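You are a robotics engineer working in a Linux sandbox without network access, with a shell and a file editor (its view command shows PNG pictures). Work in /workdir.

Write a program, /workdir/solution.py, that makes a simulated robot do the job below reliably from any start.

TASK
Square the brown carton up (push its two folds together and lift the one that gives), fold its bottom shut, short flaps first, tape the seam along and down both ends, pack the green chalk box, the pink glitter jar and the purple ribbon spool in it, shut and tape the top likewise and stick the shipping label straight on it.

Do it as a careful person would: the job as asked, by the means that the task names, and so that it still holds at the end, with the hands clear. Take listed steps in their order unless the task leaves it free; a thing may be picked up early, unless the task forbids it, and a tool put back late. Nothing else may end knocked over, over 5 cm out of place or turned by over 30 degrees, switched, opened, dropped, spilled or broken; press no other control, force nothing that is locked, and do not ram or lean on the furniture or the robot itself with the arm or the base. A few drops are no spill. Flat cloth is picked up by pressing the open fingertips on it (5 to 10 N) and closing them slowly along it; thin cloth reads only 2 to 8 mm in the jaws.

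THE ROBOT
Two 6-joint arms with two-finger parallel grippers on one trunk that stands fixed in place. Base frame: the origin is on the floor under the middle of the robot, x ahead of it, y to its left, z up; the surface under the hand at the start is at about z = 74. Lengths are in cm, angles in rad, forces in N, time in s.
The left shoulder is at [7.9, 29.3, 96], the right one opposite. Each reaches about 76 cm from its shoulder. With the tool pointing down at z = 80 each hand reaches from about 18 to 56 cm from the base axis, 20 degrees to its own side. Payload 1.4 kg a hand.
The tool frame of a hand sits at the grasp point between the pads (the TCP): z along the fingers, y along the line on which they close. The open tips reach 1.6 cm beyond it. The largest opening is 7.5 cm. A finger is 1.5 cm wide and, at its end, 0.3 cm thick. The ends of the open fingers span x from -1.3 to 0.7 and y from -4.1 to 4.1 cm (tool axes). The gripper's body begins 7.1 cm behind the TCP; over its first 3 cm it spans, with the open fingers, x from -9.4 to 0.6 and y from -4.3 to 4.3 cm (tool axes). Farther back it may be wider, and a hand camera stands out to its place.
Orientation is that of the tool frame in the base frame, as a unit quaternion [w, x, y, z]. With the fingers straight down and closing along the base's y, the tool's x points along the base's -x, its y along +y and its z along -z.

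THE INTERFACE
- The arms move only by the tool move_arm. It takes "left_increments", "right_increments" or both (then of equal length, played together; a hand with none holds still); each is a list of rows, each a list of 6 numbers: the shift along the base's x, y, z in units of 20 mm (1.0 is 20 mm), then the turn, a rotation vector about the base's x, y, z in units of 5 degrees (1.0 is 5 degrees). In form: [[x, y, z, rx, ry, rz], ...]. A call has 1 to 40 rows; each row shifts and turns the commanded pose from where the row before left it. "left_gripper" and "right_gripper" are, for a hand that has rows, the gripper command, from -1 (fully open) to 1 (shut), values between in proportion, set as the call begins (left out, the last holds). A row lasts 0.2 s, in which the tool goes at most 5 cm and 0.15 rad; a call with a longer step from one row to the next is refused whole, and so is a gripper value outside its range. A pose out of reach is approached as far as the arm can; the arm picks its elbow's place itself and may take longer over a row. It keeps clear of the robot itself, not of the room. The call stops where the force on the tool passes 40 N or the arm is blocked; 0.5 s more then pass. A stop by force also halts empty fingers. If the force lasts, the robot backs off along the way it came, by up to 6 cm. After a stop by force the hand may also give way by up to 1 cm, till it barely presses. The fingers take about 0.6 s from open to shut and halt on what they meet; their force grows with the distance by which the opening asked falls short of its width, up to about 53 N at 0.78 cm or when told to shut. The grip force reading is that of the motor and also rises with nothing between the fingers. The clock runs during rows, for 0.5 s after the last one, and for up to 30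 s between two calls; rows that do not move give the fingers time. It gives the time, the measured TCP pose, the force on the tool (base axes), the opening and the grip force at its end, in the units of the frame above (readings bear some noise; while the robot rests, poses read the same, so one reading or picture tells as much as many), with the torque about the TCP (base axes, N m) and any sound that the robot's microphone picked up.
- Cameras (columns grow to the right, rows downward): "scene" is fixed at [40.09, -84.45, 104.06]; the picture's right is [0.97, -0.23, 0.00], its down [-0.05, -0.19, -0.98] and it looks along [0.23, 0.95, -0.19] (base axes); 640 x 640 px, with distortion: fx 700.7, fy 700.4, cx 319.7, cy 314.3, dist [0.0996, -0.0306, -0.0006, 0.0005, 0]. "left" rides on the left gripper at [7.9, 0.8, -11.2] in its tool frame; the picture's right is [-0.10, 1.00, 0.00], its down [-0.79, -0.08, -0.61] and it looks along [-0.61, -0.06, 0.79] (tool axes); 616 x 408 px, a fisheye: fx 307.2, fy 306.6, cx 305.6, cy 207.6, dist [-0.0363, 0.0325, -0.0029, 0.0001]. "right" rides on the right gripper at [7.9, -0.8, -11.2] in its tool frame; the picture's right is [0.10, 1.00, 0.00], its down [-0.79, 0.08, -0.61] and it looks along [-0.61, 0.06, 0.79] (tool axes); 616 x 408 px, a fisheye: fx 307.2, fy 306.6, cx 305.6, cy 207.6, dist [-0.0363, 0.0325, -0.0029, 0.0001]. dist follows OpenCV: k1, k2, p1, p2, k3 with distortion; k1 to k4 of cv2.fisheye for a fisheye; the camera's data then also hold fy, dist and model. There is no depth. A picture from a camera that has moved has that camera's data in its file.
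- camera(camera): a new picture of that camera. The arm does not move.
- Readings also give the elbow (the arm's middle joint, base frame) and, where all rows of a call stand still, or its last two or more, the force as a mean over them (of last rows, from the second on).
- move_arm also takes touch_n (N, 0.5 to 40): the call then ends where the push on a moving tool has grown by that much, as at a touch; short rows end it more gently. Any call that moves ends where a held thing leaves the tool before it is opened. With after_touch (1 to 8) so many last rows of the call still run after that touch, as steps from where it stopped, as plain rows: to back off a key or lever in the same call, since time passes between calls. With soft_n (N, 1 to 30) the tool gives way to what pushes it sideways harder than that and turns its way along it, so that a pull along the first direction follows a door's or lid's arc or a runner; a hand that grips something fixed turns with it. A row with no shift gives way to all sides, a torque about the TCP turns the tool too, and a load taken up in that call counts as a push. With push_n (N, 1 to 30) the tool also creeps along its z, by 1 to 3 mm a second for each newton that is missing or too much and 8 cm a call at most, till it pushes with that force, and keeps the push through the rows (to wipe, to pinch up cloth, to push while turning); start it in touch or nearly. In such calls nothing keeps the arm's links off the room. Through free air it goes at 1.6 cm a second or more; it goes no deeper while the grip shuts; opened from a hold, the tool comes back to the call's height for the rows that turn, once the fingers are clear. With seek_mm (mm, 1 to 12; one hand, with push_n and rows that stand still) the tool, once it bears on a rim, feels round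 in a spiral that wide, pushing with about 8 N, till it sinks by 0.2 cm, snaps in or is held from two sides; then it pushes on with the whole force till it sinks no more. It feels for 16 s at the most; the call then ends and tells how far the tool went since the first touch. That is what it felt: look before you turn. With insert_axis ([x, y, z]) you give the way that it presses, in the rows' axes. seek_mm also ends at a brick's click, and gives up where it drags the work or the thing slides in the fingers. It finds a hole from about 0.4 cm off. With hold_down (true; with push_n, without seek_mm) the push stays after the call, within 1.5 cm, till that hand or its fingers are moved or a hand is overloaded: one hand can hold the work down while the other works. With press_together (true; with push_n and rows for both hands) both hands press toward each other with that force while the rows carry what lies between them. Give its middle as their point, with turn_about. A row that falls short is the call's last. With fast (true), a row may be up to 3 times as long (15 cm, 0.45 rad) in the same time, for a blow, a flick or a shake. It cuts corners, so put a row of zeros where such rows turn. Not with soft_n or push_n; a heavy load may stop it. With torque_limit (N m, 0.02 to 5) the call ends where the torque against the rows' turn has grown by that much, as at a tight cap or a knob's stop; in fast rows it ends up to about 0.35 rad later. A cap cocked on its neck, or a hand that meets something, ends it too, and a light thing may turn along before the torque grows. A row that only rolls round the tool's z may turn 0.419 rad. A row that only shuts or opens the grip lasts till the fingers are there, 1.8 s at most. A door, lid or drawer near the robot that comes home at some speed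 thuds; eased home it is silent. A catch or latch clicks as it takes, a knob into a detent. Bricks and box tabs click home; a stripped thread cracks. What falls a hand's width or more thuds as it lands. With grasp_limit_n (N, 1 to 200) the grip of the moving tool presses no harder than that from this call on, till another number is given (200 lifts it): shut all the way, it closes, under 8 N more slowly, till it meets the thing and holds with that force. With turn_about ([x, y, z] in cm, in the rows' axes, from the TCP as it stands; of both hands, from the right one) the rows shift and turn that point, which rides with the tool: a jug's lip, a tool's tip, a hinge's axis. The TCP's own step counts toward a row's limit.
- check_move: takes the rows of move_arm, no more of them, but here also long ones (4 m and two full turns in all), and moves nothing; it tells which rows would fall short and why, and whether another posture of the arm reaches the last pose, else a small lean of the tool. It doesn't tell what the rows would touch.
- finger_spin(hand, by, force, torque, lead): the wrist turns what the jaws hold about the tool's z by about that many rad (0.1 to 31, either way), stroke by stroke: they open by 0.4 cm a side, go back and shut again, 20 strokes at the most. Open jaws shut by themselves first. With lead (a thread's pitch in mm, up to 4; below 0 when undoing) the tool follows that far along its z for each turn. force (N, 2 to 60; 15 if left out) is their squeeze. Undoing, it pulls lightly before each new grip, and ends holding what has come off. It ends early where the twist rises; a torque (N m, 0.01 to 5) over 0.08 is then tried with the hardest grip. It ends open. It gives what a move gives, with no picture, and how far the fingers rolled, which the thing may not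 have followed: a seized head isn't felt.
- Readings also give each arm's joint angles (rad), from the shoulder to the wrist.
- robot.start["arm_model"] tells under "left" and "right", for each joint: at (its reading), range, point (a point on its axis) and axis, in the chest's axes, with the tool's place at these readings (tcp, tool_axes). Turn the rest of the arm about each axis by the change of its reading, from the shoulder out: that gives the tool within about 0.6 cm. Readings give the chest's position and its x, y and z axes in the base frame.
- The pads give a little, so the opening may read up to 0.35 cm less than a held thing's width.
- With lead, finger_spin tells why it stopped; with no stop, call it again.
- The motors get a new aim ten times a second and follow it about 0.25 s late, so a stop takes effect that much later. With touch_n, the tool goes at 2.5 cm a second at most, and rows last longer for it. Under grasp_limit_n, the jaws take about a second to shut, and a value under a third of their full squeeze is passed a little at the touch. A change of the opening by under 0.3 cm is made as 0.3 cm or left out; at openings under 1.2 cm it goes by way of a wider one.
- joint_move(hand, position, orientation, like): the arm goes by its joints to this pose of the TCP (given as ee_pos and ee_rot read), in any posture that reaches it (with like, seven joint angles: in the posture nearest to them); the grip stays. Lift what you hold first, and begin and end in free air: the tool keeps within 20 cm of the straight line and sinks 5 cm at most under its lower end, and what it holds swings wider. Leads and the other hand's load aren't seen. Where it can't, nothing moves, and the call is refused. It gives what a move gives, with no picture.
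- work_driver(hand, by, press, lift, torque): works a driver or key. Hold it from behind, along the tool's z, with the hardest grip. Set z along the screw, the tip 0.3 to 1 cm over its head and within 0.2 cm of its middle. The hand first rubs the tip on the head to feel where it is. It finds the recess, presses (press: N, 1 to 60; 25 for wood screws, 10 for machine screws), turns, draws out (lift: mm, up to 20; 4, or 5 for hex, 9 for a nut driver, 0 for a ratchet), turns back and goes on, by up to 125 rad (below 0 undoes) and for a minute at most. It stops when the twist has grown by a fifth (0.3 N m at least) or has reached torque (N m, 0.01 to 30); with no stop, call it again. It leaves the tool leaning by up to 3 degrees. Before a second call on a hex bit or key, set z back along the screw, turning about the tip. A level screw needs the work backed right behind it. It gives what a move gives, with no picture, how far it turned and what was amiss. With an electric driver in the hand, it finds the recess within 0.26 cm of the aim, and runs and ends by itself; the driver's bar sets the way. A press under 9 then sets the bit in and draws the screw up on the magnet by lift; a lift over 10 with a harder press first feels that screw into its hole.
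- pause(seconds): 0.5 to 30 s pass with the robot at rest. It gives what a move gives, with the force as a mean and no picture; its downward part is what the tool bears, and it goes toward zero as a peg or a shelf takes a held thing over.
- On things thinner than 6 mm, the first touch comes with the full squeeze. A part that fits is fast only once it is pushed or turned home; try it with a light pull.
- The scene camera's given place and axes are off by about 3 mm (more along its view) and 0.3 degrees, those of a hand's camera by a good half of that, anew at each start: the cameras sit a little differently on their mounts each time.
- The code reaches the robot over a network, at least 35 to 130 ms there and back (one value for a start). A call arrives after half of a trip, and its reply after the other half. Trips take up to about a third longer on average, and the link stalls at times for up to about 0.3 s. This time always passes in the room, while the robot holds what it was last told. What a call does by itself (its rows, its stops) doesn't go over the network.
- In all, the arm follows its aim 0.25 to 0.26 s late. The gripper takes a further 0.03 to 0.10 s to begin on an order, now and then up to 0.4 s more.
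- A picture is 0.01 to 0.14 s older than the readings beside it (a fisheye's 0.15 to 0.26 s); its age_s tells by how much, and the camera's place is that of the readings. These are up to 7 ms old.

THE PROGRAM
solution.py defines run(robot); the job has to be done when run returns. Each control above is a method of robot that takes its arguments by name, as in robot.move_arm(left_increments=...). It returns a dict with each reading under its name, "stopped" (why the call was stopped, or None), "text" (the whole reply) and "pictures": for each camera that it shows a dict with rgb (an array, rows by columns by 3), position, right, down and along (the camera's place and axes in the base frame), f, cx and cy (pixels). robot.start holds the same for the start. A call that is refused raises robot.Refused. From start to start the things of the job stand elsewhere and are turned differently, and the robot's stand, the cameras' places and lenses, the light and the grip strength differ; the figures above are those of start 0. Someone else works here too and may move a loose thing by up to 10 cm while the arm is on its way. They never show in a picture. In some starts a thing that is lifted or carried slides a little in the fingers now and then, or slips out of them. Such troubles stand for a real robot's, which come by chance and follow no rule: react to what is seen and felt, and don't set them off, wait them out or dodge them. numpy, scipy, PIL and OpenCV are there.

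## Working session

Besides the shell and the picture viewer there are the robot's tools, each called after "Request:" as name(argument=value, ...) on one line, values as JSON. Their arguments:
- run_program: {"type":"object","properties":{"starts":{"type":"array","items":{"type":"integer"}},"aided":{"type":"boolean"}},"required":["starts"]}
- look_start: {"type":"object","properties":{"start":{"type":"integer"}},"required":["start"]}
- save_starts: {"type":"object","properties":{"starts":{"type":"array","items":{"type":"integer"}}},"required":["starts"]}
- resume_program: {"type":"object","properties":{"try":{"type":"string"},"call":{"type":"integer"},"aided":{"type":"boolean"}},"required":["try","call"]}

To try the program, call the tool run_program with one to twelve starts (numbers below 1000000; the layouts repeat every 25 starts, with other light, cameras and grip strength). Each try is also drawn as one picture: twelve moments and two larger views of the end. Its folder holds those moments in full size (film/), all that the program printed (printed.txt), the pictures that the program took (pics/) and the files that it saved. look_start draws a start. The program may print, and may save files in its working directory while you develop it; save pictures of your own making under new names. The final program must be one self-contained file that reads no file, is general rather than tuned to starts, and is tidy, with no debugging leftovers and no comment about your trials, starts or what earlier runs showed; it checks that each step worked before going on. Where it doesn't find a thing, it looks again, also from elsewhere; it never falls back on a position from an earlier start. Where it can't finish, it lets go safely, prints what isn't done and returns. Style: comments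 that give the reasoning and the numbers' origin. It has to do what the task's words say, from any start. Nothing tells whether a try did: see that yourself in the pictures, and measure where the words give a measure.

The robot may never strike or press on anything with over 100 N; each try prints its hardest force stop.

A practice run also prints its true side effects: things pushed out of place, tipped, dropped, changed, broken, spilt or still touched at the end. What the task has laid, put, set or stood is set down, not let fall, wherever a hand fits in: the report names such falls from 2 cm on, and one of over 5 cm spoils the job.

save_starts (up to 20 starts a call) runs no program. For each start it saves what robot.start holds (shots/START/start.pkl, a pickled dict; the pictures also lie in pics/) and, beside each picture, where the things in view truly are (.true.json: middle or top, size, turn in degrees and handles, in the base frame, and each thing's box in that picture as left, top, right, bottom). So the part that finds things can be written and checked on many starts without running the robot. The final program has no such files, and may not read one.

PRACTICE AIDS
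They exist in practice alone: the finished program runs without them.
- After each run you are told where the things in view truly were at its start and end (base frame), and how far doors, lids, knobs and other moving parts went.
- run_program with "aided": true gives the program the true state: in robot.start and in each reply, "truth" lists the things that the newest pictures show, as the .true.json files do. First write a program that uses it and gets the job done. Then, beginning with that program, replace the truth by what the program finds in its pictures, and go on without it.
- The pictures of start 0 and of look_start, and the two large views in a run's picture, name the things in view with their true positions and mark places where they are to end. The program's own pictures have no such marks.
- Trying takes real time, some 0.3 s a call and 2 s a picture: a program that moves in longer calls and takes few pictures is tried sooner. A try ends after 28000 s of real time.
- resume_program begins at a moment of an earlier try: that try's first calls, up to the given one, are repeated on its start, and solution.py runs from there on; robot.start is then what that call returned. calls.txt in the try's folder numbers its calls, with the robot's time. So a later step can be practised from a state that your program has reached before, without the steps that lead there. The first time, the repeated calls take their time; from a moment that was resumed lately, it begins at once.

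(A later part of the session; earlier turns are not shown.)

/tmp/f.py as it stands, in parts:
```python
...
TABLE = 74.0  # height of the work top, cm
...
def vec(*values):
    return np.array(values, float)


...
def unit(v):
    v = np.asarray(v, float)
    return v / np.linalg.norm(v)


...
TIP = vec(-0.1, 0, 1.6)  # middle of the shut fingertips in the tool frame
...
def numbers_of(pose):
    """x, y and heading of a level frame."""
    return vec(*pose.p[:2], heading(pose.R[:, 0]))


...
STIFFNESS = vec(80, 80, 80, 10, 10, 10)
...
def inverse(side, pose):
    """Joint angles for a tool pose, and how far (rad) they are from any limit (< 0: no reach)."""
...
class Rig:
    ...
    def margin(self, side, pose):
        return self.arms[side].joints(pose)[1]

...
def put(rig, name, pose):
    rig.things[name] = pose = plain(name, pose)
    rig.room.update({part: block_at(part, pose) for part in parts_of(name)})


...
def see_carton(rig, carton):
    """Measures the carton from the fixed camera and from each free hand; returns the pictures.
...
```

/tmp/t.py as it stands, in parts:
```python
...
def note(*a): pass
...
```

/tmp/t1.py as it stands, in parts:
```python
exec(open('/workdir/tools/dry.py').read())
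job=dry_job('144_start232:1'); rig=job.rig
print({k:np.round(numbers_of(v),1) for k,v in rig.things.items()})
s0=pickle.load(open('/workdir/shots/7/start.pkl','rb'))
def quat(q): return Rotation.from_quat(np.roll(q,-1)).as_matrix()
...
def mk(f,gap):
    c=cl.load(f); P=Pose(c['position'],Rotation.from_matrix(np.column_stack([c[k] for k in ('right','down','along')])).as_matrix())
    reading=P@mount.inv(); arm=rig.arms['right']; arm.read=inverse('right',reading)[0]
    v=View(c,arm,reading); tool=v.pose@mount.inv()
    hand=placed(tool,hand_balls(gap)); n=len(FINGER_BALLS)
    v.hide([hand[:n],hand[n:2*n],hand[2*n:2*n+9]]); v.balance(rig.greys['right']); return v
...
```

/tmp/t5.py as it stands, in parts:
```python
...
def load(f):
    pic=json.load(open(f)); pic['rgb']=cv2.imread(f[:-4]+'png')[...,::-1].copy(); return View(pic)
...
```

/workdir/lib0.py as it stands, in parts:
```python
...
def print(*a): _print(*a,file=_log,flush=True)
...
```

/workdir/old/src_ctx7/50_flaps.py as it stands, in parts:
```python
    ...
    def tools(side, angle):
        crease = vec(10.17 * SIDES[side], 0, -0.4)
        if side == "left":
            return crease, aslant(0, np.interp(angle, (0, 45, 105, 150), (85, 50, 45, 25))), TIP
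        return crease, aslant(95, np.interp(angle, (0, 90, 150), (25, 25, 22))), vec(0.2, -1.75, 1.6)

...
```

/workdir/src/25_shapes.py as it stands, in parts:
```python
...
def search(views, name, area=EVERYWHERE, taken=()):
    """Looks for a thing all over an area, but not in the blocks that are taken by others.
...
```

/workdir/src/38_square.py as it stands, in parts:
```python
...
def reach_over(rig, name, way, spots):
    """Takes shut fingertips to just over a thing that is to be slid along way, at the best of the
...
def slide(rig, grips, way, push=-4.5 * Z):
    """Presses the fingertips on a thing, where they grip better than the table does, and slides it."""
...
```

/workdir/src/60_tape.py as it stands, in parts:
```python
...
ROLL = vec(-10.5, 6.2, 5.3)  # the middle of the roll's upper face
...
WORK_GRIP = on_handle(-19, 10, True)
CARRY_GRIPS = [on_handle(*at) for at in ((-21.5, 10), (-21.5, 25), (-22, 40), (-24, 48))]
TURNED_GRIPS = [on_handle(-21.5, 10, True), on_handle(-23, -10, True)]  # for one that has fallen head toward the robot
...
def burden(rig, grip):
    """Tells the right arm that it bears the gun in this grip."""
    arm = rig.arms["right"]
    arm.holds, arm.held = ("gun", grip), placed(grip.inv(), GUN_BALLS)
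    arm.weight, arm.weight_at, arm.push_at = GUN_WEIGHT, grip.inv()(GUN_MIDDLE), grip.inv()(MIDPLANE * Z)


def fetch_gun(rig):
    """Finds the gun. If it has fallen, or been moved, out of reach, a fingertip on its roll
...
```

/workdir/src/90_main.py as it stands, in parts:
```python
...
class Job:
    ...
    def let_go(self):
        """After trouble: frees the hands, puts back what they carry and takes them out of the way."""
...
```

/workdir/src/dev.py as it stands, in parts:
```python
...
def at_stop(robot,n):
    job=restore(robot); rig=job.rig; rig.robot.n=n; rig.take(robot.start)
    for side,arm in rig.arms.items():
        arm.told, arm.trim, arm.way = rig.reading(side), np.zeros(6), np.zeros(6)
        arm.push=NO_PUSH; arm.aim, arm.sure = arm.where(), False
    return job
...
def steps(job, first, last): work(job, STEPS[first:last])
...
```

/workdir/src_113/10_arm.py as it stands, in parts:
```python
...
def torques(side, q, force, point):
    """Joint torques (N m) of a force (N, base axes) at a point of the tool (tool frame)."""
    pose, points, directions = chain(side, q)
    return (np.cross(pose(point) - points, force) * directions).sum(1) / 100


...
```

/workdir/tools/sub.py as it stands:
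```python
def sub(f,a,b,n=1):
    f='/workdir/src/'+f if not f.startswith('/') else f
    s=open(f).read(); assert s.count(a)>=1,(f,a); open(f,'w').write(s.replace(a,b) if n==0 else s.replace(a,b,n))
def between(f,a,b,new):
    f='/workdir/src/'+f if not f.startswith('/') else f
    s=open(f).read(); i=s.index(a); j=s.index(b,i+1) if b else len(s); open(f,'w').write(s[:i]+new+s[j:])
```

View /workdir/runs/146_start267/film.png

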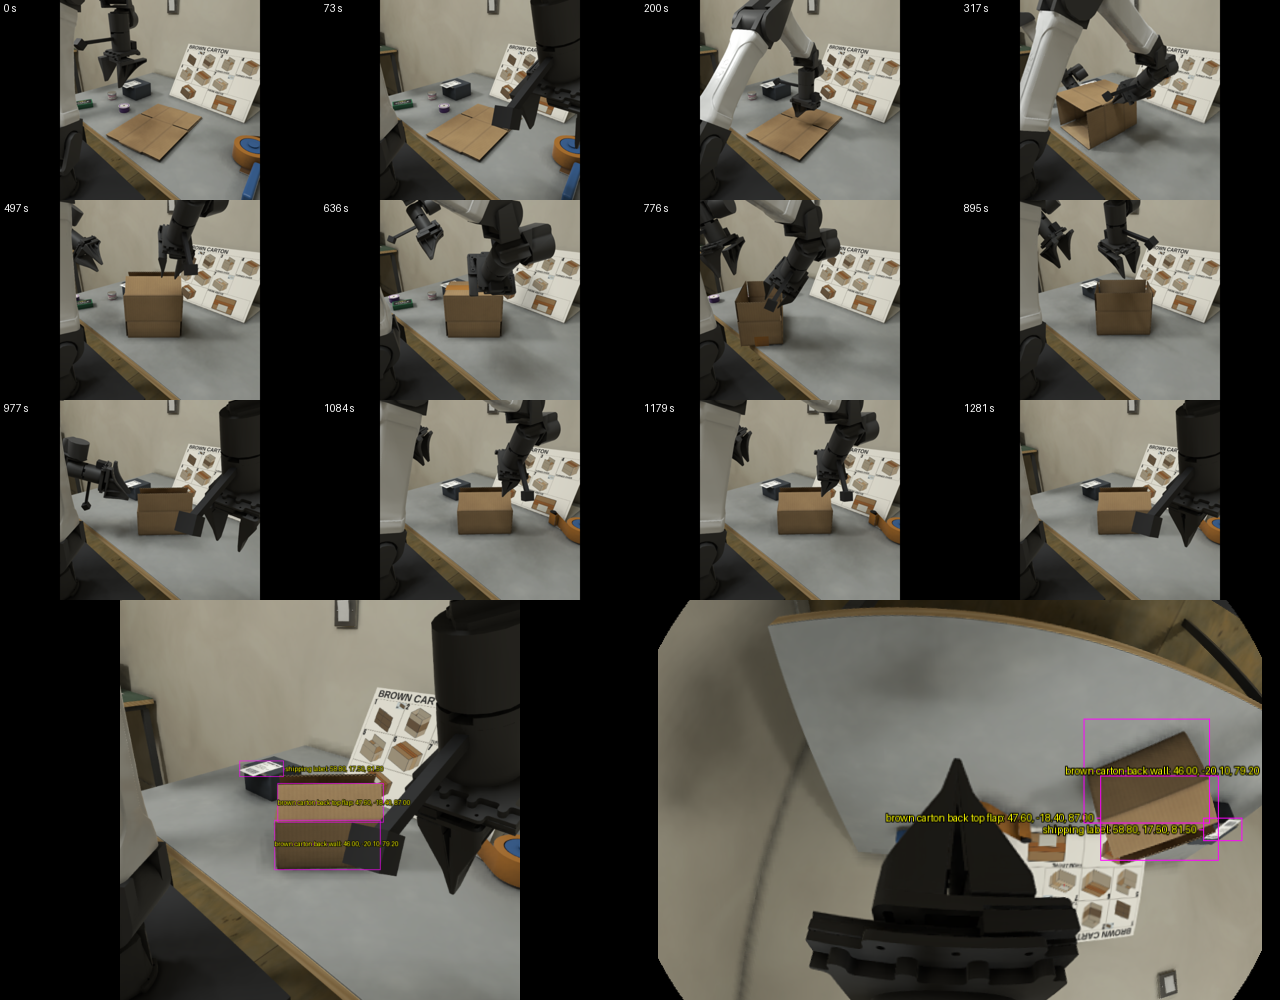

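```bash
cd /workdir; grep -n "    def play" -A75 src/10_arm.py | cut -d- -f2- | grep -v "# DEV"; grep -n "    def flex" -B22 -A32 src/10_arm.py | cut -d- -f2-; grep -n "STIFFNESS" src/*.py | cut -c1-200
```

```text
170:    def play(self, paths, gaps=None, pushes=None, rest=0, **options):
        """Runs paths (side -> a pose for each row). gaps: jaw openings, cm. pushes: forces that
        the tools are to exert by the last row."""
        count = max(len(path) for path in paths.values())
        told = {}
        for side, path in paths.items():
            arm = self.arms[side]
            first, last = arm.push, np.asarray((pushes or {}).get(side, arm.push), float)
            before, told[side] = arm.joints(arm.aim)[0], []
            for k in range(count + rest):
                push = first + (last - first) * min(1, (k + 1) / count)
                q, margin = arm.joints(path[min(k, len(path) - 1)], push)
                arm.sure &= margin > 0
                arm.way = np.clip(arm.way + (q - before) / 0.002, -1, 1)
                before = q
                told[side].append(forward(side, np.clip(arm.command(q, push), LOW + 0.015, HIGH - 0.015)))
            arm.aim, arm.push = path[-1], last
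        self.send(told, gaps, **options)

    def send(self, told, gaps=None, **options):
        rows = {side: [] for side in told}
        for poses in zip(*told.values()):
            steps = {}
            for side, pose in zip(told, poses):
                arm = self.arms[side]
                steps[side] = np.r_[pose.p - arm.told.p, log(pose.R @ arm.told.R.T)]
                arm.told = pose
            # A row may go 5 cm and 0.15 rad at most; longer ones are split.
            parts = max(int(max(np.linalg.norm(s[:3]) / 4.9, np.linalg.norm(s[3:]) / 0.148)) + 1
                        for s in steps.values())
            for side, step in steps.items():
                rows[side] += [(np.r_[step[:3] / 2, np.degrees(step[3:]) / 5] / parts).tolist()] * parts
        for first in range(0, len(rows[side]), 40):
            call = dict(options)
            for side in told:
                call[side + "_increments"] = rows[side][first:first + 40]
                if gaps and gaps.get(side) is not None:
                    call[side + "_gripper"] = float(np.clip(1 - 2 * gaps[side] / 7.5, -1, 1))
            self.take(self.robot.move_arm(**call))
            why = self.reply["stopped"] or " ".join(
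                str(text) for name, text in self.reply.items() if "out of reach" in name)
            if why:
                # The robot has moved its commanded pose back to the tool; after a stop, in both arms.
                for side in SIDES if self.reply["stopped"] else told:
                    arm = self.arms[side]
                    arm.told, arm.trim, arm.way = self.reading(side), np.zeros(6), np.zeros(6)
                    arm.aim, arm.push, arm.sure = arm.where(), NO_PUSH, False
                raise Halted(why)

    def line(self, side, *poses, speed=2.0, spin=0.1, start=None):
        """Straight path through poses, at speed cm and spin rad a row."""
        path, a = [], start or self.aim(side)
        for b in poses:
            n = int(np.ceil(max(np.linalg.norm(b.p - a.p) / speed, np.linalg.norm(log(b.R @ a.R.T)) / spin, 1)))
            path += [a.toward(b, k / n) for k in range(1, n + 1)]
            a = b
        return path

    def swing(self, side, pose, speed=3.5, spin=0.13, start=None):
        """Path on which the joints turn evenly: it never leaves their ranges."""
        a, b = inverse(side, start or self.aim(side))[0], inverse(side, pose)[0]
        fine = [forward(side, a + (b - a) * t) for t in np.linspace(0, 1, 9)]
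        n = 8 * max(max(np.linalg.norm(v.p - u.p) / speed, np.linalg.norm(log(v.R @ u.R.T)) / spin)
                    for u, v in zip(fine, fine[1:]))
        n = max(1, int(np.ceil(n)))
        return [forward(side, a + (b - a) * k / n) for k in range(1, n)] + [pose]

    def go(self, side, *poses, speed=2.0, spin=0.1, gap=None, push=None, **options):
        self.play({side: self.line(side, *poses, speed=speed, spin=spin)}, {side: gap},
                         None if push is None else {side: push}, **options)

    def shift(self, side, by, **options):
        self.go(side, self.aim(side) + np.asarray(by, float), **options)

    def grip(self, side, gap, **options):
        """A row that does not move the arm at all lasts till the jaws are there."""

    def __init__(self, side):
        self.side = side
        self.error = np.zeros(15)  # joint zeros (rad), hand mount (cm, rad), arm's foot (cm)
        self.told, self.sure = None, True  # the robot's commanded pose, and whether it is known for certain
        self.aim = None  # where the tool is truly meant to be
        self.outlook = None  # the last aim that was only for a picture, and may be given up
        self.read = None  # joint readings at the last reply
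        self.way = np.zeros(6)  # way in which each joint last went, -1 to 1
        self.trim = np.zeros(6)  # what settling has added to the joint commands
        self.weight, self.weight_at = 0.0, np.zeros(3)  # N, and its place in the tool frame
        self.holds = None  # the name of what the hand carries, and the grip on it
        self.held = np.zeros((0, 4))  # balls (tool frame) round that
        self.push, self.push_at = np.zeros(3), TIP  # force that the tool is to exert

    def empty(self):
        self.holds, self.held, self.weight, self.push_at = None, np.zeros((0, 4)), 0.0, TIP

    def load(self, q, push):
        return (torques(self.side, q, -self.weight * Z, self.weight_at)
                - torques(self.side, q, push, self.push_at))

108:    def flex(self, q, push):
        return BENDING * (own_weight(self.side, q) + self.load(q, push)) - PLAY * self.way

    def true_pose(self, q, flex, error=None):
        e = self.error if error is None else error
        return forward(self.side, q + e[:6] + flex) @ Pose(e[6:9], exp(e[9:12])) + e[12:]

    def where(self):
        return self.true_pose(self.read, self.flex(self.read, self.push))

    def joints(self, pose, push=None):
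        """The readings at which the tool is truly at pose, and their margin to the limits."""
        e = self.error
        q, margin = inverse(self.side, (pose + -e[12:]) @ Pose(e[6:9], exp(e[9:12])).inv())
        reach = margin if q[2] < FORE_BEND + 0.6 else 1.0
        q = q - e[:6] - self.flex(q, self.push if push is None else push)
        return q, min(reach, (q - LOW).min(), (HIGH - q).min())

    def command(self, q, push):
        """Joint commands that hold the readings q against friction and load."""
        return q + self.trim + (FRICTION * self.way - self.load(q, push)) / STIFFNESS


class Rig:
    """Moves both arms in true coordinates."""

    def __init__(self, robot):
        self.robot = robot
        self.arms = {side: Arm(side) for side in SIDES}
        self.things = {}  # name -> where each thing was last seen or put
        self.homes = {}  # name -> where a tool was first taken from
        self.room = {}  # name -> the block that it takes up
        self.greys = {}  # camera -> the table's colour in its last picture
src/10_arm.py:14:STIFFNESS = vec(80, 80, 80, 10, 10, 10)
src/10_arm.py:128:        return q + self.trim + (FRICTION * self.way - self.load(q, push)) / STIFFNESS
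src/80_plan.py:134:            strain = max(np.abs(torques(side, inverse(side, pose)[0], 16 * place.R[:, 0], TIP) / STIFFNESS)[:4].max()
```

```bash
cd /workdir; rm -f view/a.png; P=runs/146_start267/pics; python3 tools/mont.py view/a.png 3 0.75 $P/531_right.png $P/544_right.png $P/546_right.png $P/561_right.png $P/563_right.png $P/580_right.png; sed -n 50,80p src/dev.py | cut -c1-330; sed -n 142,160p src/dev.py | cut -c1-330; cat build.py | cut -c1-250; grep -n "^def tape_seam" -A75 src/60_tape.py | cut -d- -f2- | grep -v "# DEV"
```

```text
def checkpoint(name, job):
    rig = job.rig; robot, reply = rig.robot, rig.reply; rig.robot = None; rig.reply = {k: v for k, v in reply.items() if k != 'pictures'}
    pickle.dump((robot.n, _plain((job, OFFSET.copy(), robot.ever))), open(f'ckpt_{name}.pkl', 'wb')); rig.robot, rig.reply = robot, reply
    note('CKPT', name, robot.n, reply['clock'])
def _plain(o):
    if type(o).__module__ not in ('builtins', 'numpy') and hasattr(o, '__dict__'): return ('__obj__', type(o).__name__, _plain(o.__dict__))
    if isinstance(o, dict): return {k: _plain(v) for k, v in o.items()}
    if isinstance(o, (list, tuple)): return type(o)(_plain(v) for v in o)
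    return o
def _rich(o):
    if isinstance(o, tuple) and len(o) == 3 and isinstance(o[0], str) and o[0] == '__obj__':
        x = object.__new__(globals()[o[1]]); x.__dict__.update(_rich(o[2])); return x
    if isinstance(o, dict): return {k: _rich(v) for k, v in o.items()}
    if isinstance(o, (list, tuple)): return type(o)(_rich(v) for v in o)
    return o
def upgrade(job):
    if not hasattr(job.rig,'homes'): job.rig.homes={'gun':job.gun_home}
    for a in job.rig.arms.values(): a.sure=getattr(a,'sure',True); a.outlook=None
    put(job.rig,'feeder',job.rig.things['feeder']); put(job.rig,'leaflet',job.rig.things['leaflet']); job.rig.doubted=None
    job.new_strip=getattr(job,'new_strip',False)
    if job.carton: job.carton.labelled=getattr(job.carton,'labelled',False)
def restore(robot):
    n, o = pickle.loads(base64.b64decode(CKPT)); job, OFFSET[:], ever = _rich(o)
    upgrade(job); job.rig.sounds = ''; job.rig.robot = Counted(robot, n); job.rig.robot.ever = {**ever, **job.rig.robot.ever}
    return job
def at_stop(robot,n):
    job=restore(robot); rig=job.rig; rig.robot.n=n; rig.take(robot.start)
    for side,arm in rig.arms.items():
        arm.told, arm.trim, arm.way = rig.reading(side), np.zeros(6), np.zeros(6)
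        arm.push=NO_PUSH; arm.aim, arm.sure = arm.where(), False
    return job
def trouble_note(e):
    note('TROUBLE', str(e)[:150], [f'{f.name}:{f.line[:40]}' for f in traceback.extract_tb(e.__traceback__)[2:] if f.name not in ('play','_play2','_send2','send','go')])
def step_note(job, what):
    k = [w for w, _ in STEPS].index(what)
    if k == 0 and true_flat(job.rig.robot.ever):
        OFFSET[:] = job.rig.things['flat carton'].p - true_flat(job.rig.robot.ever).p; note('offset', OFFSET)
    checkpoint(str(k + 1), job); note('=====', k + 1, STEPS[k + 1][0] if k < 11 else 'END')
def steps(job, first, last): work(job, STEPS[first:last])
def run(robot):
    try: experiment(robot)
    except Exception as e: note('CRASH', repr(e)[:150]); trouble_note(e)
#!/usr/bin/env python3
"""build.py [exp file] [run folder:checkpoint name]  -> solution.py (dev build)"""
import sys,glob,base64,pickle,os
os.chdir('/workdir')
exp=sys.argv[1] if len(sys.argv)>1 else 'exp.py'
s=''.join(open(f).read() for f in sorted(glob.glob('src/[0-9]*.py')))+open('src/dev.py').read()
ck='None'
if len(sys.argv)>2:
    run,name=sys.argv[2].split(':'); d=sorted(glob.glob(f'runs/{run}*'),key=len)[0]; raw=open(f'{d}/ckpt_{name}.pkl','rb').read()
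    ck=repr(base64.b64encode(raw).decode()); print('resume',os.path.basename(d),'call',pickle.loads(raw)[0])
s+=f'CKPT={ck}\n'+open(exp).read()
compile(s,'solution.py','exec'); open('solution.py','w').write(s)
140:def tape_seam(rig, carton):
    """Rolls one strip up the right end, along the seam and down the left end, where the blade cuts
    it. The left hand holds the flaps down, then the carton against the roller's push. Once the tape
    sticks the strip is finished come what may, as breaking off would tear it."""
    top, arm = carton.top(), rig.arms["right"]

    def roll(x, z, lean, ahead, down, rest=0):
        # The left hand takes up most of the push, as far as its soft wrist allows; the table takes the rest.
        held = vec(0, 0, rig.arms["left"].push[2]) - 0.6 * max(ahead, -5.8) * top.R[:, 0]
        rig.play({"right": rig.line("right", top @ gun_tool(x, z, lean, grip), speed=0.5, spin=0.05),
                  "left": [rig.aim("left")]},
                 pushes={"right": top.R @ vec(ahead, 0, -down), "left": held}, rest=rest)
        at = top.inv()(rig.where("right")(arm.push_at))
        return at

    def lay(x, z, lean, ahead, down, rest=0):
        """The tape sticks only under some 3 N, and then it is heard to rip off the roll; else press harder."""
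        rig.sounds = ""
        for harder in (1, 1.2, 1.4):
            at = roll(x, z, lean, harder * ahead, harder * down, rest)
            if "snap" in rig.sounds:
                raise Trouble("the tape has torn")
            if "rip" in rig.sounds:
                break
            rest = 2
        return at

    travel(rig, "right", top @ gun_tool(-15, TAIL, -10), speed=2.2, rest=2)
    grip = measure_grip(rig)
    hold_shut(rig, carton)
    roll(-AT_WALL - 0.9, TAIL, -10, 0, 0)
    rig.settle("right", point=arm.push_at)
    roll(-AT_WALL, TAIL, -10, 0, 0)
    lay(-AT_WALL, TAIL, -10, 5, 0, rest=2)
    if "rip" not in rig.sounds:
        raise Trouble("the tape does not catch on the end wall")
    x, _, z = lay(-AT_WALL, -1.4, -10, 5, 0)
    # Over the edge the roller springs forward, 1.2 cm for each newton; it goes on from where it has got to.
    for z in np.arange(max(z + 0.4, -0.8), 3, 0.4):
        if x > -9.0:  # the long flaps begin 0.7 cm short of the wall
            break
        x = roll(-AT_WALL + max(0, z - 0.4), z, -10, 2.8, 0)[0]
    arm.aim, arm.push = top @ gun_tool(x, ROLLER, -10, grip), -5 * Z
    lay(x + 0.4, ROLLER, -10, 0.3, 5.5, rest=2)  # the tape tears if it is drawn over 4 cm without sticking
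    lay(max(-4, x + 2), ROLLER, -10, 0.3, 5.5)
    carton.flaps[:] = 90
    rig.play({"left": [rig.aim("left")] * 2}, pushes={"left": NO_PUSH})
    rig.go("left", rig.aim("left") + (3 * Z + 2 * top.R[:, 0]), speed=1)
    # A nearly straight arm reads forces that are not there, and is stopped for them.
    brace = max((top @ pose for pose in BRACES), key=lambda pose: min(0.3, rig.margin("left", pose)))
    rig.go("left", brace + 3 * Z, brace + 1.5 * Z, gap=0)
    rig.go("left", brace, speed=0.5)
    rig.play({"left": [brace] * 3}, pushes={"left": -9.5 * Z})
    lay(2, ROLLER, 20, 0.3, 5.5)
    z = lay(8.5, ROLLER, 55, 0.3, 5.5)[2]
    for x in np.arange(9.2, 14.5, 0.5):
        if z < 0:
            break
        z = roll(x, ROLLER, 55, 0.3, 4.5)[2]
    roll(AT_WALL, -1.5, 55, -3, 0.5)
    roll(AT_WALL, -1.6, 55, -5, 0)
    lay(AT_WALL, TAIL, 55, -5, 0)
    # Raising the handle by some 20 degrees brings the blade onto the tape.
    for lean in (27, 18, 10):
        roll(AT_WALL, TAIL, lean, -3.5, 0)
        if "snap" in rig.sounds:
            break
    roll(AT_WALL, TAIL, lean, 0, 0)
    roll(AT_WALL + 3, TAIL, 27, 0, 0)
    rig.go("right", top @ gun_tool(AT_WALL + 4, 3, 27, grip), speed=1)
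    rig.play({"left": [rig.aim("left")] * 2}, pushes={"left": NO_PUSH})
    rig.shift("left", 5 * Z)
    rig.room["carton"] = carton.block()
```

View /workdir/view/a.png

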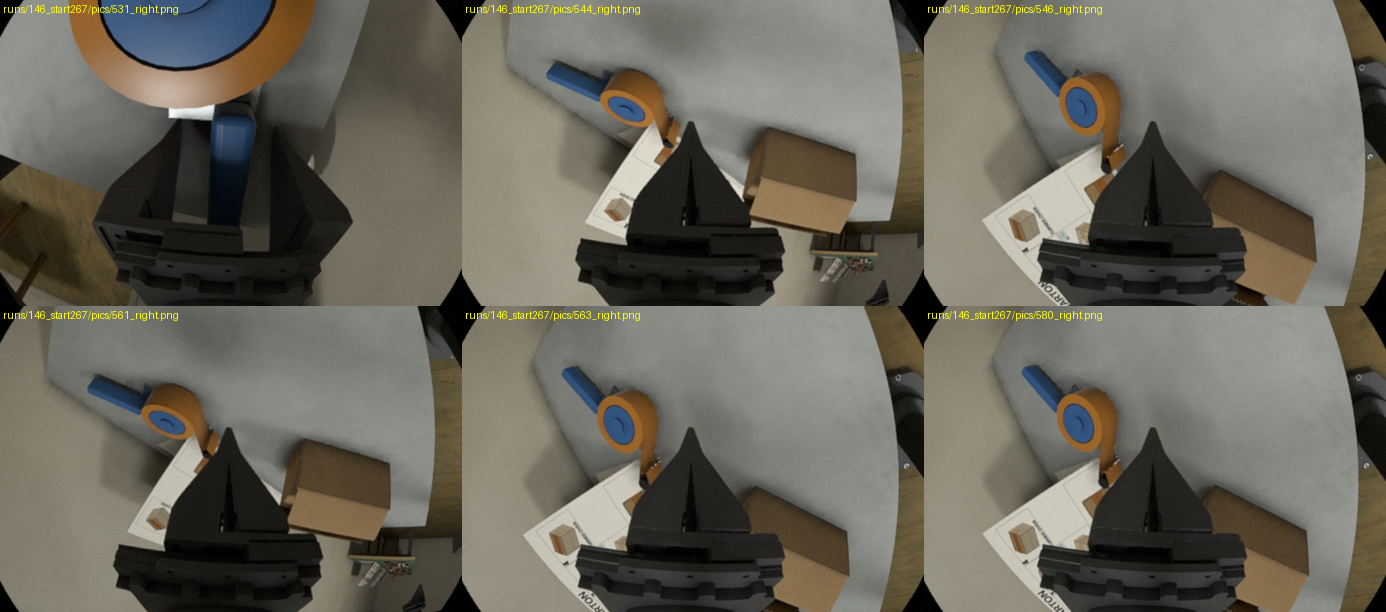

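```bash
cd /workdir; sed -e "s/144_start232:1/143_start242:9/; s#shots/7/#shots/17/#" /tmp/t1.py > /tmp/t1b.py; cat > /tmp/t6.py <<'E'
__name__='x'
exec(open('/tmp/t1b.py').read())
V=[mk(f'/workdir/runs/146_start267/pics/{n}_right.png',0) for n in ('544','546')]
gun,q=search(V,'gun'); print(numbers_of(gun),q,'roll',gun(ROLL),'handle',gun(vec(-21,3.3,0)),gun(vec(-29.8,3.3,0)))
for g in CARRY_GRIPS+TURNED_GRIPS: print(round(rig.margin('right',gun@g),2),end=' ')
print()
put(rig,'gun',gun)
way = [gun + t * (vec(40, -45, TABLE + ROLL[2]) - gun(ROLL)) for t in np.linspace(0, 1, 5)]
grips = reach_over(rig, "gun", way, [{"right": ROLL}])
g=grips['right']; push=4 * unit(way[-1].p - gun.p) - 7 * Z
for w in way:
    q,m=inverse('right',w@g); print(np.round(q,2),round(m,2),np.round((w@g).R[:,2],2),np.round(rig.arms['right'].load(q,push)/STIFFNESS,3))
E
python3 /tmp/t6.py; grep -n "^def ease" -A16 src/*.py | cut -d- -f3-; grep -n "^def aslant" -A8 src/*.py | cut -d- -f3-; grep -n "^def eased" -A22 src/*.py | cut -d- -f3-; grep -n "slide(" src/*.py | cut -c1-160
```

```text
{'flat carton': array([ 41.7, -15.7,  91.6]), 'table': array([ 62.3, -16.9,   1. ]), 'leaflet': array([ 75.4, -15.5,   0.3]), 'feeder': array([58.1, 18.3,  1.2]), 'gun': array([ 56., -69.,  12.]), 'chalk box': array([ 33.9,  25.3, 159.3]), 'ribbon spool': array([31.5, 36.3,  0. ]), 'glitter jar': array([49.4, 23.6,  0. ])}
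[ 71.9 -33.7 110.5] 0.6762081784386617 roll [ 69.8 -45.7  79.3] handle [ 76.2 -54.5  74. ] [ 79.3 -62.8  74. ]
-2.12 -2.55 -3.02 -3.4 -2.71 -2.25 
  reach over ['right'] 0.51 ['-10.5 6.2 5.3']
[-0.2  1.2  0.9  0.3  1.5 -0.1] 0.28 [ 0.7 -0.1 -0.7] [ 0.  -0.1 -0.  -0.2 -0.   0. ]
[-0.3  0.8  1.5  0.   1.5 -0.1] 0.99 [ 0.7 -0.1 -0.7] [ 0.  -0.1 -0.  -0.2 -0.   0. ]
[-0.3  0.6  1.9 -0.2  1.4 -0.1] 1.14 [ 0.7 -0.1 -0.7] [ 0.  -0.1 -0.  -0.2 -0.   0. ]
[-0.4  0.4  2.2 -0.3  1.4 -0.2] 0.81 [ 0.7 -0.1 -0.7] [ 0.  -0.  -0.  -0.2 -0.   0. ]
[-0.5  0.2  2.5 -0.4  1.3 -0.2] 0.52 [ 0.7 -0.1 -0.7] [ 0.  -0.  -0.  -0.2 -0.   0. ]
src/15_room.py:108:def eased(rig, side, pose):
    """pose, leaning toward the shoulder as far as the wrist needs: high up it cannot point down."""
    across = np.cross(pose.p - (6, 30 * SIDES[side], 0), Z)
    leans = (pose.turned(rot(across, angle), pose.p) for angle in range(0, 60, 2))
    return next((lean for lean in leans if rig.margin(side, lean) > 0.08), pose)


src/15_room.py:115:def ease(rig, side, poses, gap=7.5, ignore=()):
    """How comfortably an arm takes all these poses: the least of its distance from things (cm)
    and its joints' margin (tenths of a rad)."""
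    least = 10 * min(rig.margin(side, pose) for pose in poses)
    if least > 0:
        distances = clearances(rig, side, gap, ignore)
        least = min(least, *(distances(inverse(side, pose)[0]).min() for pose in poses))
    return least


def rise(rig, side, by, **options):
    rig.go(side, *[eased(rig, side, rig.aim(side) + h * Z) for h in np.linspace(0, by, int(by / 3) + 2)[1:]], **options)


def travel(rig, side, pose, gap=None, rest=0, speed=3.2):
    """Takes one hand to pose through free air."""
    def raised(pose):
src/00_head.py:127:def aslant(bearing, lean):
    """Tool axes with the fingers down and the camera's side toward bearing; the hand leans that
    way by lean degrees."""
    out = rot(Z, bearing) @ X
    return axes(-out * sind(lean) - Z * cosd(lean), x=out)


def flat(x, y, yaw, z=TABLE):
    return Pose((x, y, z), rot(Z, yaw))
src/15_room.py:108:def eased(rig, side, pose):
    """pose, leaning toward the shoulder as far as the wrist needs: high up it cannot point down."""
    across = np.cross(pose.p - (6, 30 * SIDES[side], 0), Z)
    leans = (pose.turned(rot(across, angle), pose.p) for angle in range(0, 60, 2))
    return next((lean for lean in leans if rig.margin(side, lean) > 0.08), pose)


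def ease(rig, side, poses, gap=7.5, ignore=()):
    """How comfortably an arm takes all these poses: the least of its distance from things (cm)
    and its joints' margin (tenths of a rad)."""
    least = 10 * min(rig.margin(side, pose) for pose in poses)
    if least > 0:
        distances = clearances(rig, side, gap, ignore)
        least = min(least, *(distances(inverse(side, pose)[0]).min() for pose in poses))
    return least


def rise(rig, side, by, **options):
    rig.go(side, *[eased(rig, side, rig.aim(side) + h * Z) for h in np.linspace(0, by, int(by / 3) + 2)[1:]], **options)


def travel(rig, side, pose, gap=None, rest=0, speed=3.2):
    """Takes one hand to pose through free air."""
src/38_square.py:66:def slide(rig, grips, way, push=-4.5 * Z):
src/38_square.py:104:    slide(rig, grips, way)
src/38_square.py:116:    slide(rig, grips, way)
src/60_tape.py:51:        slide(rig, grips, way, 4 * unit(way[-1].p - gun.p) - 7 * Z)  # the pull keeps the soft wrist from giving way
src/90_main.py:51:    def lift_or_slide(self, home):
src/90_main.py:67:            self.lift_or_slide(self.squaring @ Pose(SQUARED * X))
src/90_main.py:136:                self.lift_or_slide(halfway)
```

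```bash
cd /workdir; sed -n 122,140p src/80_plan.py; python3 - <<'E'
exec(open('/workdir/tools/sub.py').read())
sub('60_tape.py','''        slide(rig, grips, way, 4 * unit(way[-1].p - gun.p) - 7 * Z)  # the pull keeps the soft wrist from giving way
''','''        # The pull keeps the soft wrist from giving way. The robot stops an arm whose joint gives by 0.15 rad.
        push = 4 * unit(way[-1].p - gun.p) - 7 * Z
        give = max(strain("right", pose @ grips["right"], push) for pose in way)
        note("  fetch", give)  # DEV
        slide(rig, grips, way, push * min(1, 0.12 / give))
''')
E
grep -n "^def torques" -B2 -A12 src/*.py | cut -d- -f3-
```

```text
    """The raised fold must be on the robot's right; the less the carton has to be slid, the better."""
    now, options = rig.things["flat carton"], []
    grid = product(range(42, 56, 3), range(-31, -6, 3), (numbers_of(now)[2], *range(70, 126, 11)))
    for place in [now] + [flat(*numbers) for numbers in grid]:
        tools, solids = squaring_needs(place)
        if on_table(rig, place(np.array([X, -X]) * (FOLD + 1))) > 2 and place.R[1, 0] > 0.8:
            solids += [block_at("flat carton", pose) for pose in sliding_way(now, place)[1:-1]]
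            score, swept = judge(rig, tools, solids)
            if swept is not None and place is not now:  # sliding may end a little off
                ends = [place + 1.5 * off for off in (X, -X, Y, -Y)] + [place @ Pose(R=rot(Z, off)) for off in (4, -4)]
                score = min(score, 0.6 + min(judge(rig, *squaring_needs(end))[0] for end in ends))
            # The robot may take an arm for blocked once a joint yields by some 0.2 rad.
            strain = max(np.abs(torques(side, inverse(side, pose)[0], 16 * place.R[:, 0], TIP) / STIFFNESS)[:4].max()
                         for side, pose, _ in tools[::5])
            score -= 5 * max(0, strain - 0.14)
            shift, turn = np.linalg.norm(place.p - now.p), np.linalg.norm(log(place.R @ now.R.T))
            options.append((score - 0.01 * shift - 0.1 * turn - 0.1 * (shift > 1) - 0.1 * (turn > 0.01), swept, place))
    # Of these the best from which the carton can be stood up, and which leaves the things room (15 spots each).
    fit_for = []


src/10_arm.py:66:def torques(side, q, force, point):
    """Joint torques (N m) of a force (N, base axes) at a point of the tool (tool frame)."""
    pose, points, directions = chain(side, q)
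    return (np.cross(pose(point) - points, force) * directions).sum(1) / 100


def own_weight(side, q):
    """Joint torques of the arm's own weight; rough masses, as they only scale BENDING."""
    pose, points, directions = chain(side, q)
    places = [points[1:3].mean(0), points[2:4].mean(0), points[3:5].mean(0), points[4],
              points[4] + 7 * pose.R[:, 2]]
    total = np.zeros(6)
    for carried_by, mass, place in zip((2, 3, 4, 4, 6), (1.4, 1.0, 0.45, 0.35, 0.75), places):
```

```bash
cd /workdir; python3 - <<'E'
exec(open('/workdir/tools/sub.py').read())
sub('80_plan.py','''            # The robot may take an arm for blocked once a joint yields by some 0.2 rad.
            strain = max(np.abs(torques(side, inverse(side, pose)[0], 16 * place.R[:, 0], TIP) / STIFFNESS)[:4].max()
                         for side, pose, _ in tools[::5])
            score -= 5 * max(0, strain - 0.14)
''','''            score -= 5 * max(0, *(strain(side, pose, 16 * place.R[:, 0]) - 0.14 for side, pose, _ in tools[::5]))
''')
sub('10_arm.py','''def own_weight(side, q):''','''def strain(side, pose, push):
    """The most (rad) that one of the first four joints yields to a push with the fingertips.
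    From some 0.15 rad on, the robot may take the arm for blocked."""
    return np.abs(torques(side, inverse(side, pose)[0], push, TIP) / STIFFNESS)[:4].max()


def own_weight(side, q):''')
sub('60_tape.py','''        # The pull keeps the soft wrist from giving way. The robot stops an arm whose joint gives by 0.15 rad.
        push = 4 * unit(way[-1].p - gun.p) - 7 * Z
''','''        push = 4 * unit(way[-1].p - gun.p) - 7 * Z  # the pull keeps the soft wrist from giving way
''')
E
cat > exp.py <<'E'
def experiment(robot):
    job=at_stop(robot,503); rig=job.rig
    burden(rig,WORK_GRIP); rig.room.pop('gun',None)
    job.let_go(); see_carton(rig,job.carton)
    fetch_gun(rig)
    note('TRUE',rig.robot.ever.get('blue tape gun'))
    steps(job,9,12)
E
./build.py exp.py 143_start242:9; grep -n "strain" src/*.py | cut -c1-140
```

```text
resume 143_start242 call 485
src/10_arm.py:72:def strain(side, pose, push):
src/60_tape.py:52:        give = max(strain("right", pose @ grips["right"], push) for pose in way)
src/80_plan.py:133:            score -= 5 * max(0, *(strain(side, pose, 16 * place.R[:, 0]) - 0.14 for side, pose, _ in tools[::5]))
```

Request:
resume_program(try="146_start267", call=503, aided=true)

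```text
start 267: the program ran to its end; ended at 1392 s after 195 calls; force stops 0; side effects: none; picture: runs/147_start267/film.png
truly, at the start (base frame, cm): green chalk box middle [34.8, 24.7, 75.2], turned -21.0 degrees; brown carton inside top [53.9, -8.9, 81.3], turned -169.0 degrees; pink glitter jar middle [50.2, 23.0, 75.8], turned -36.0 degrees; purple ribbon spool middle [46.3, 6.7, 75.4], turned -54.0 degrees; shipping label middle [58.8, 17.5, 81.5], turned -90.0 degrees; brown carton right bottom flap middle [36.5, -8.3, 74.4], turned to -0.0 degrees (shut 90.0, open 0.0); brown carton back bottom flap middle [39.4, -7.3, 75.1], turned to 0.0 degrees (shut 90.0, open 0.0); brown carton right wall middle [38.0, -16.4, 74.4], turned to 2.0 degrees (shut 90.0, open 0.0); brown carton back wall middle [40.9, -15.8, 75.1], turned to 178.0 degrees (shut 90.0, open 0.0); brown carton right top flap middle [39.5, -24.5, 74.4], turned to -0.0 degrees (shut 90.0, open 0.0); brown carton back top flap middle [42.5, -24.3, 75.1], turned to 0.0 degrees (shut 90.0, open 0.0); brown carton front bottom flap middle [53.1, -4.8, 74.2], turned to 0.0 degrees (shut 90.0, open 0.0); brown carton left bottom flap middle [56.1, -4.6, 74.8], turned to 0.0 degrees (shut 90.0, open 0.0); brown carton left wall middle [57.7, -12.7, 74.8], turned to 2.0 degrees (shut 90.0, open 0.0); brown carton front top flap middle [56.3, -21.7, 74.2], turned to 0.0 degrees (shut 90.0, open 0.0); brown carton left top flap middle [59.2, -20.8, 74.8], turned to 0.0 degrees (shut 90.0, open 0.0)
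truly, at the end (base frame, cm): brown carton middle [55.8, -9.6, 79.2], turned -43.0 degrees; shipping label middle [48.8, -15.6, 84.6], turned -134.0 degrees; blue tape gun middle [52.1, -50.0, 76.9], turned 9.0 degrees; brown carton back wall middle [46.0, -20.1, 79.2], turned to 90.2 degrees (shut 90.0, open 0.0); brown carton back top flap middle [48.5, -17.5, 84.3], turned to 90.0 degrees (shut 90.0, open 0.0)
truly, parts that move: brown carton right bottom flap turns from 90 (shut) to 0 (open) degrees: -0 at the start, -0 to 138 on the way, 89.7 at the end; brown carton back bottom flap turns from 90 (shut) to 0 (open) degrees: 0 at the start, -25.8 to 90 on the way, 90 at the end; brown carton right wall turns from 90 (shut) to 0 (open) degrees: 2 at the start, 2 to 135 on the way, 89.8 at the end; brown carton back wall turns from 90 (shut) to 0 (open) degrees: 178 at the start, 45 to 178 on the way, 90.2 at the end; brown carton right top flap turns from 90 (shut) to 0 (open) degrees: -0 at the start, -0.1 to 141.3 on the way, 89.7 at the end; brown carton back top flap turns from 90 (shut) to 0 (open) degrees: 0 at the start, -1.5 to 90.4 on the way, 90 at the end; brown carton front bottom flap turns from 90 (shut) to 0 (open) degrees: 0 at the start, -2.3 to 90.4 on the way, 90 at the end; brown carton left bottom flap turns from 90 (shut) to 0 (open) degrees: 0 at the start, 0 to 145.1 on the way, 89.7 at the end
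The carton is packed, taped and labelled.
```

```bash
cd /workdir; head -70 runs/147_start267/log.txt | cut -c1-200
```

```text
  #510 SEE 51.0 -13.8 135.5 S sh 0 (90 90 40 45) q 0.93 | err 0.0 0.6 -0.1 1 wall 89.9 B -,-,-,90 T 87,86,42,41
  sees gun [ 72.2 -33.4 110. ] 0.68 2
  reach over ['right'] 0.51 ['-10.5 6.2 5.3']
  fetch 0.19
  sees gun [ 44.4 -31.7 122.8] 0.71 2
TRUE {'name': 'blue tape gun', 'centre': [47.9, -46.9, 76.9], 'size': [30.7, 12.5, 5.8], 'yaw': 123.0, 'tilt': 0, 'foot_top_z': [74.0, 79.8], 'handles': [[54.4, -53.8, 76.9]]}
  sees gun [ 45.2 -31.5 120.9] 0.75 2
  hover 533 gun [2.  0.5 1.2] 0.82
      err 1.5 0.4 yaw -0.9
  sees gun [ 44.3 -31.6 123. ] 0.7 2
  hover 539 gun [1.8 0.3 0.8] 0.82
      err 1.5 0.2 yaw 0.8
  hover 545 gun [ 0.2 -0.6 -2. ] 0.8
      err 0.3 0.5 yaw -2.0
#546 gun r tip 54.4 -53.1 74.7 lag 0.1 -0.1 -0.2 (0 0 0) F (-1 2 2) g 2.21
    gun centre off 0.2 0.6 0.6 yaw 122.0 tilt 3
    gun centre off -0.7 -0.0 -0.2 yaw 11.0 tilt 1
      err 0.8 -0.1 yaw 1.0
      err 0.8 -0.1 yaw 1.0
  sees gun [ 56.  -69.1  11. ] 0.75 2
  sees gun [ 56.  -69.3  10.5] 0.76 2
  hover 565 gun [ 0.6 -0.   0.5] 0.73
      err 1.4 -0.1 yaw -0.0
  hover 571 gun [-0.3 -0.1 -0.7] 0.72
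      err 1.2 -0.1 yaw -0.7
#572 gun r tip 37.5 -69.5 74.9 lag 0.1 0.1 0.0 (0 0 0) F (-2 0 3) g 2.18
    gun centre off -1.5 -0.1 0.1 yaw 10.0 tilt 1
  grip [0.3 0.1 0.6 2.5] 91 0.47
  confirm [-0.4  0.   2. ] 0.94 0.94
#581 down 28 l tip 46.9 -9.9 85.2 lag 0.2 -0.2 0.4 (0 -1 0) F (2 -2 15) g 3.96
  #581  box 50.5 -14.2 79.2 yaw 137 z (0 0 10) wall 89.9 B -,-,-,90 T 90,90,90,90
#582 -12.4 -4.1 -10.0 0.0 0.0 at -12.1 0.5 -5.0 box 0.1 0.6  B -,-,-,90 T 9
    gun centre off -1.1 -0.1 0.9 yaw 113.0 tilt 94
#584 -11.5 -4.1 -10.0 0.0 0.0 at -11.4 -0.1 -4.1 box 0.1 0.6  B -,-,-,90 T 9
#585 -11.5 -4.1 -10.0 5.0 0.0 at -11.5 -0.0 -4.0 box 0.1 0.6 rip B -,-,-,90 T 9
#586 -11.5 -1.4 -10.0 5.0 0.0 at -11.5 -0.1 -1.5 box 0.1 0.6 rip B -,-,-,90 T 9
#587 -11.5 -0.8 -10.0 2.8 0.0 at -11.1 -0.2 -0.9 box 0.1 0.6  B -,-,-,90 T 9
#588 -11.5 -0.4 -10.0 2.8 0.0 at -10.3 0.0 -0.2 box 0.1 0.6  B -,-,-,90 T 9
#589 -11.5 0.0 -10.0 2.8 0.0 at -9.6 0.1 0.3 box 0.1 0.6  B -,-,-,90 T 9
#590 -11.5 0.4 -10.0 2.8 0.0 at -8.6 0.6 0.3 box 0.1 0.6  B -,-,-,90 T 9
#591 -8.2 1.2 -10.0 0.3 5.5 at -7.8 0.4 0.5 box 0.1 0.6 rip B -,-,-,90 T 9
#592 -4.0 1.2 -10.0 0.3 5.5 at -4.1 0.4 0.6 box 0.1 0.6 rip B -,-,-,90 T 9
#598 2.0 1.2 20.0 0.3 5.5 at 2.4 0.4 0.8 box 0.1 0.6 rip, rip, rip, rip B -,-,-,90 T 9
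#599 8.5 1.2 55.0 0.3 5.5 at 8.7 0.2 1.0 box 0.1 0.6 rip, rip, rip, rip B -,-,-,90 T 9
#600 9.2 1.2 55.0 0.3 4.5 at 9.4 0.2 0.9 box 0.1 0.6  B -,-,-,90 T 9
#601 9.7 1.2 55.0 0.3 4.5 at 11.1 0.8 -1.6 box 0.1 0.6  B -,-,-,90 T 9
#602 11.5 -1.5 55.0 -3.0 0.5 at 10.9 0.8 -1.9 box 0.1 0.6  B -,-,-,90 T 9
#603 11.5 -1.6 55.0 -5.0 0.0 at 11.0 0.8 -1.8 box 0.1 0.6 rip B -,-,-,90 T 9
#604 11.5 -4.1 55.0 -5.0 0.0 at 11.1 0.3 -3.6 box 0.1 0.6 rip B -,-,-,90 T 9
#605 11.5 -4.1 27.0 -3.5 0.0 at 12.0 -0.1 -3.9 box 0.1 0.6 snap B -,-,-,90 T 9
#606 11.5 -4.1 27.0 0.0 0.0 at 12.2 -0.2 -3.8 box 0.1 0.6  B -,-,-,90 T 9
#607 14.5 -4.1 27.0 0.0 0.0 at 14.9 0.1 -4.1 box 0.1 0.6  B -,-,-,90 T 9
    gun centre off -0.8 -0.0 0.1 yaw 11.0 tilt 6
      err 0.5 -1.0 yaw 0.0
      err 0.5 -1.0 yaw 0.0
  #624 SEE 50.4 -13.7 136.6 S sh -2 (90 90 90 90) q 0.96 | err -0.4 0.4 -0.1 0 wall 89.8 B -,-,-,90 T 90,90,90,90
  tape 1.0
  tape 1.0
  tape None
CKPT 10 624 1258.1
===== 10 stick the label on
  sees feeder [57.4 18.6  0. ] 0.69 2
#636 label 0 l tip 54.4 18.9 82.2 lag 0.2 0.3 0.7 (0 -2 1) F (-1 2 1) g 0.03
  #636 label 0.9 -0.5 7.9 yaw -0.04 0 [81.5, 82.3]
  confirm [-0.2 -0.2  0.5] 0.96 0.94
  label seen 1.17 -1.42 0.72 0.93
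  #644 label -0.9 4.0 5.3 yaw -0.6 25 [88.0, 91.8]
  confirm [-0.1 -0.2 -1.1] 0.92 0.91
  #647 label 0.5 2.4 0.5 yaw -0.6 4 [84.5, 85.8]
  #665 label 0.6 2.4 0.0 yaw -0.6 0 [84.5, 84.6]
```

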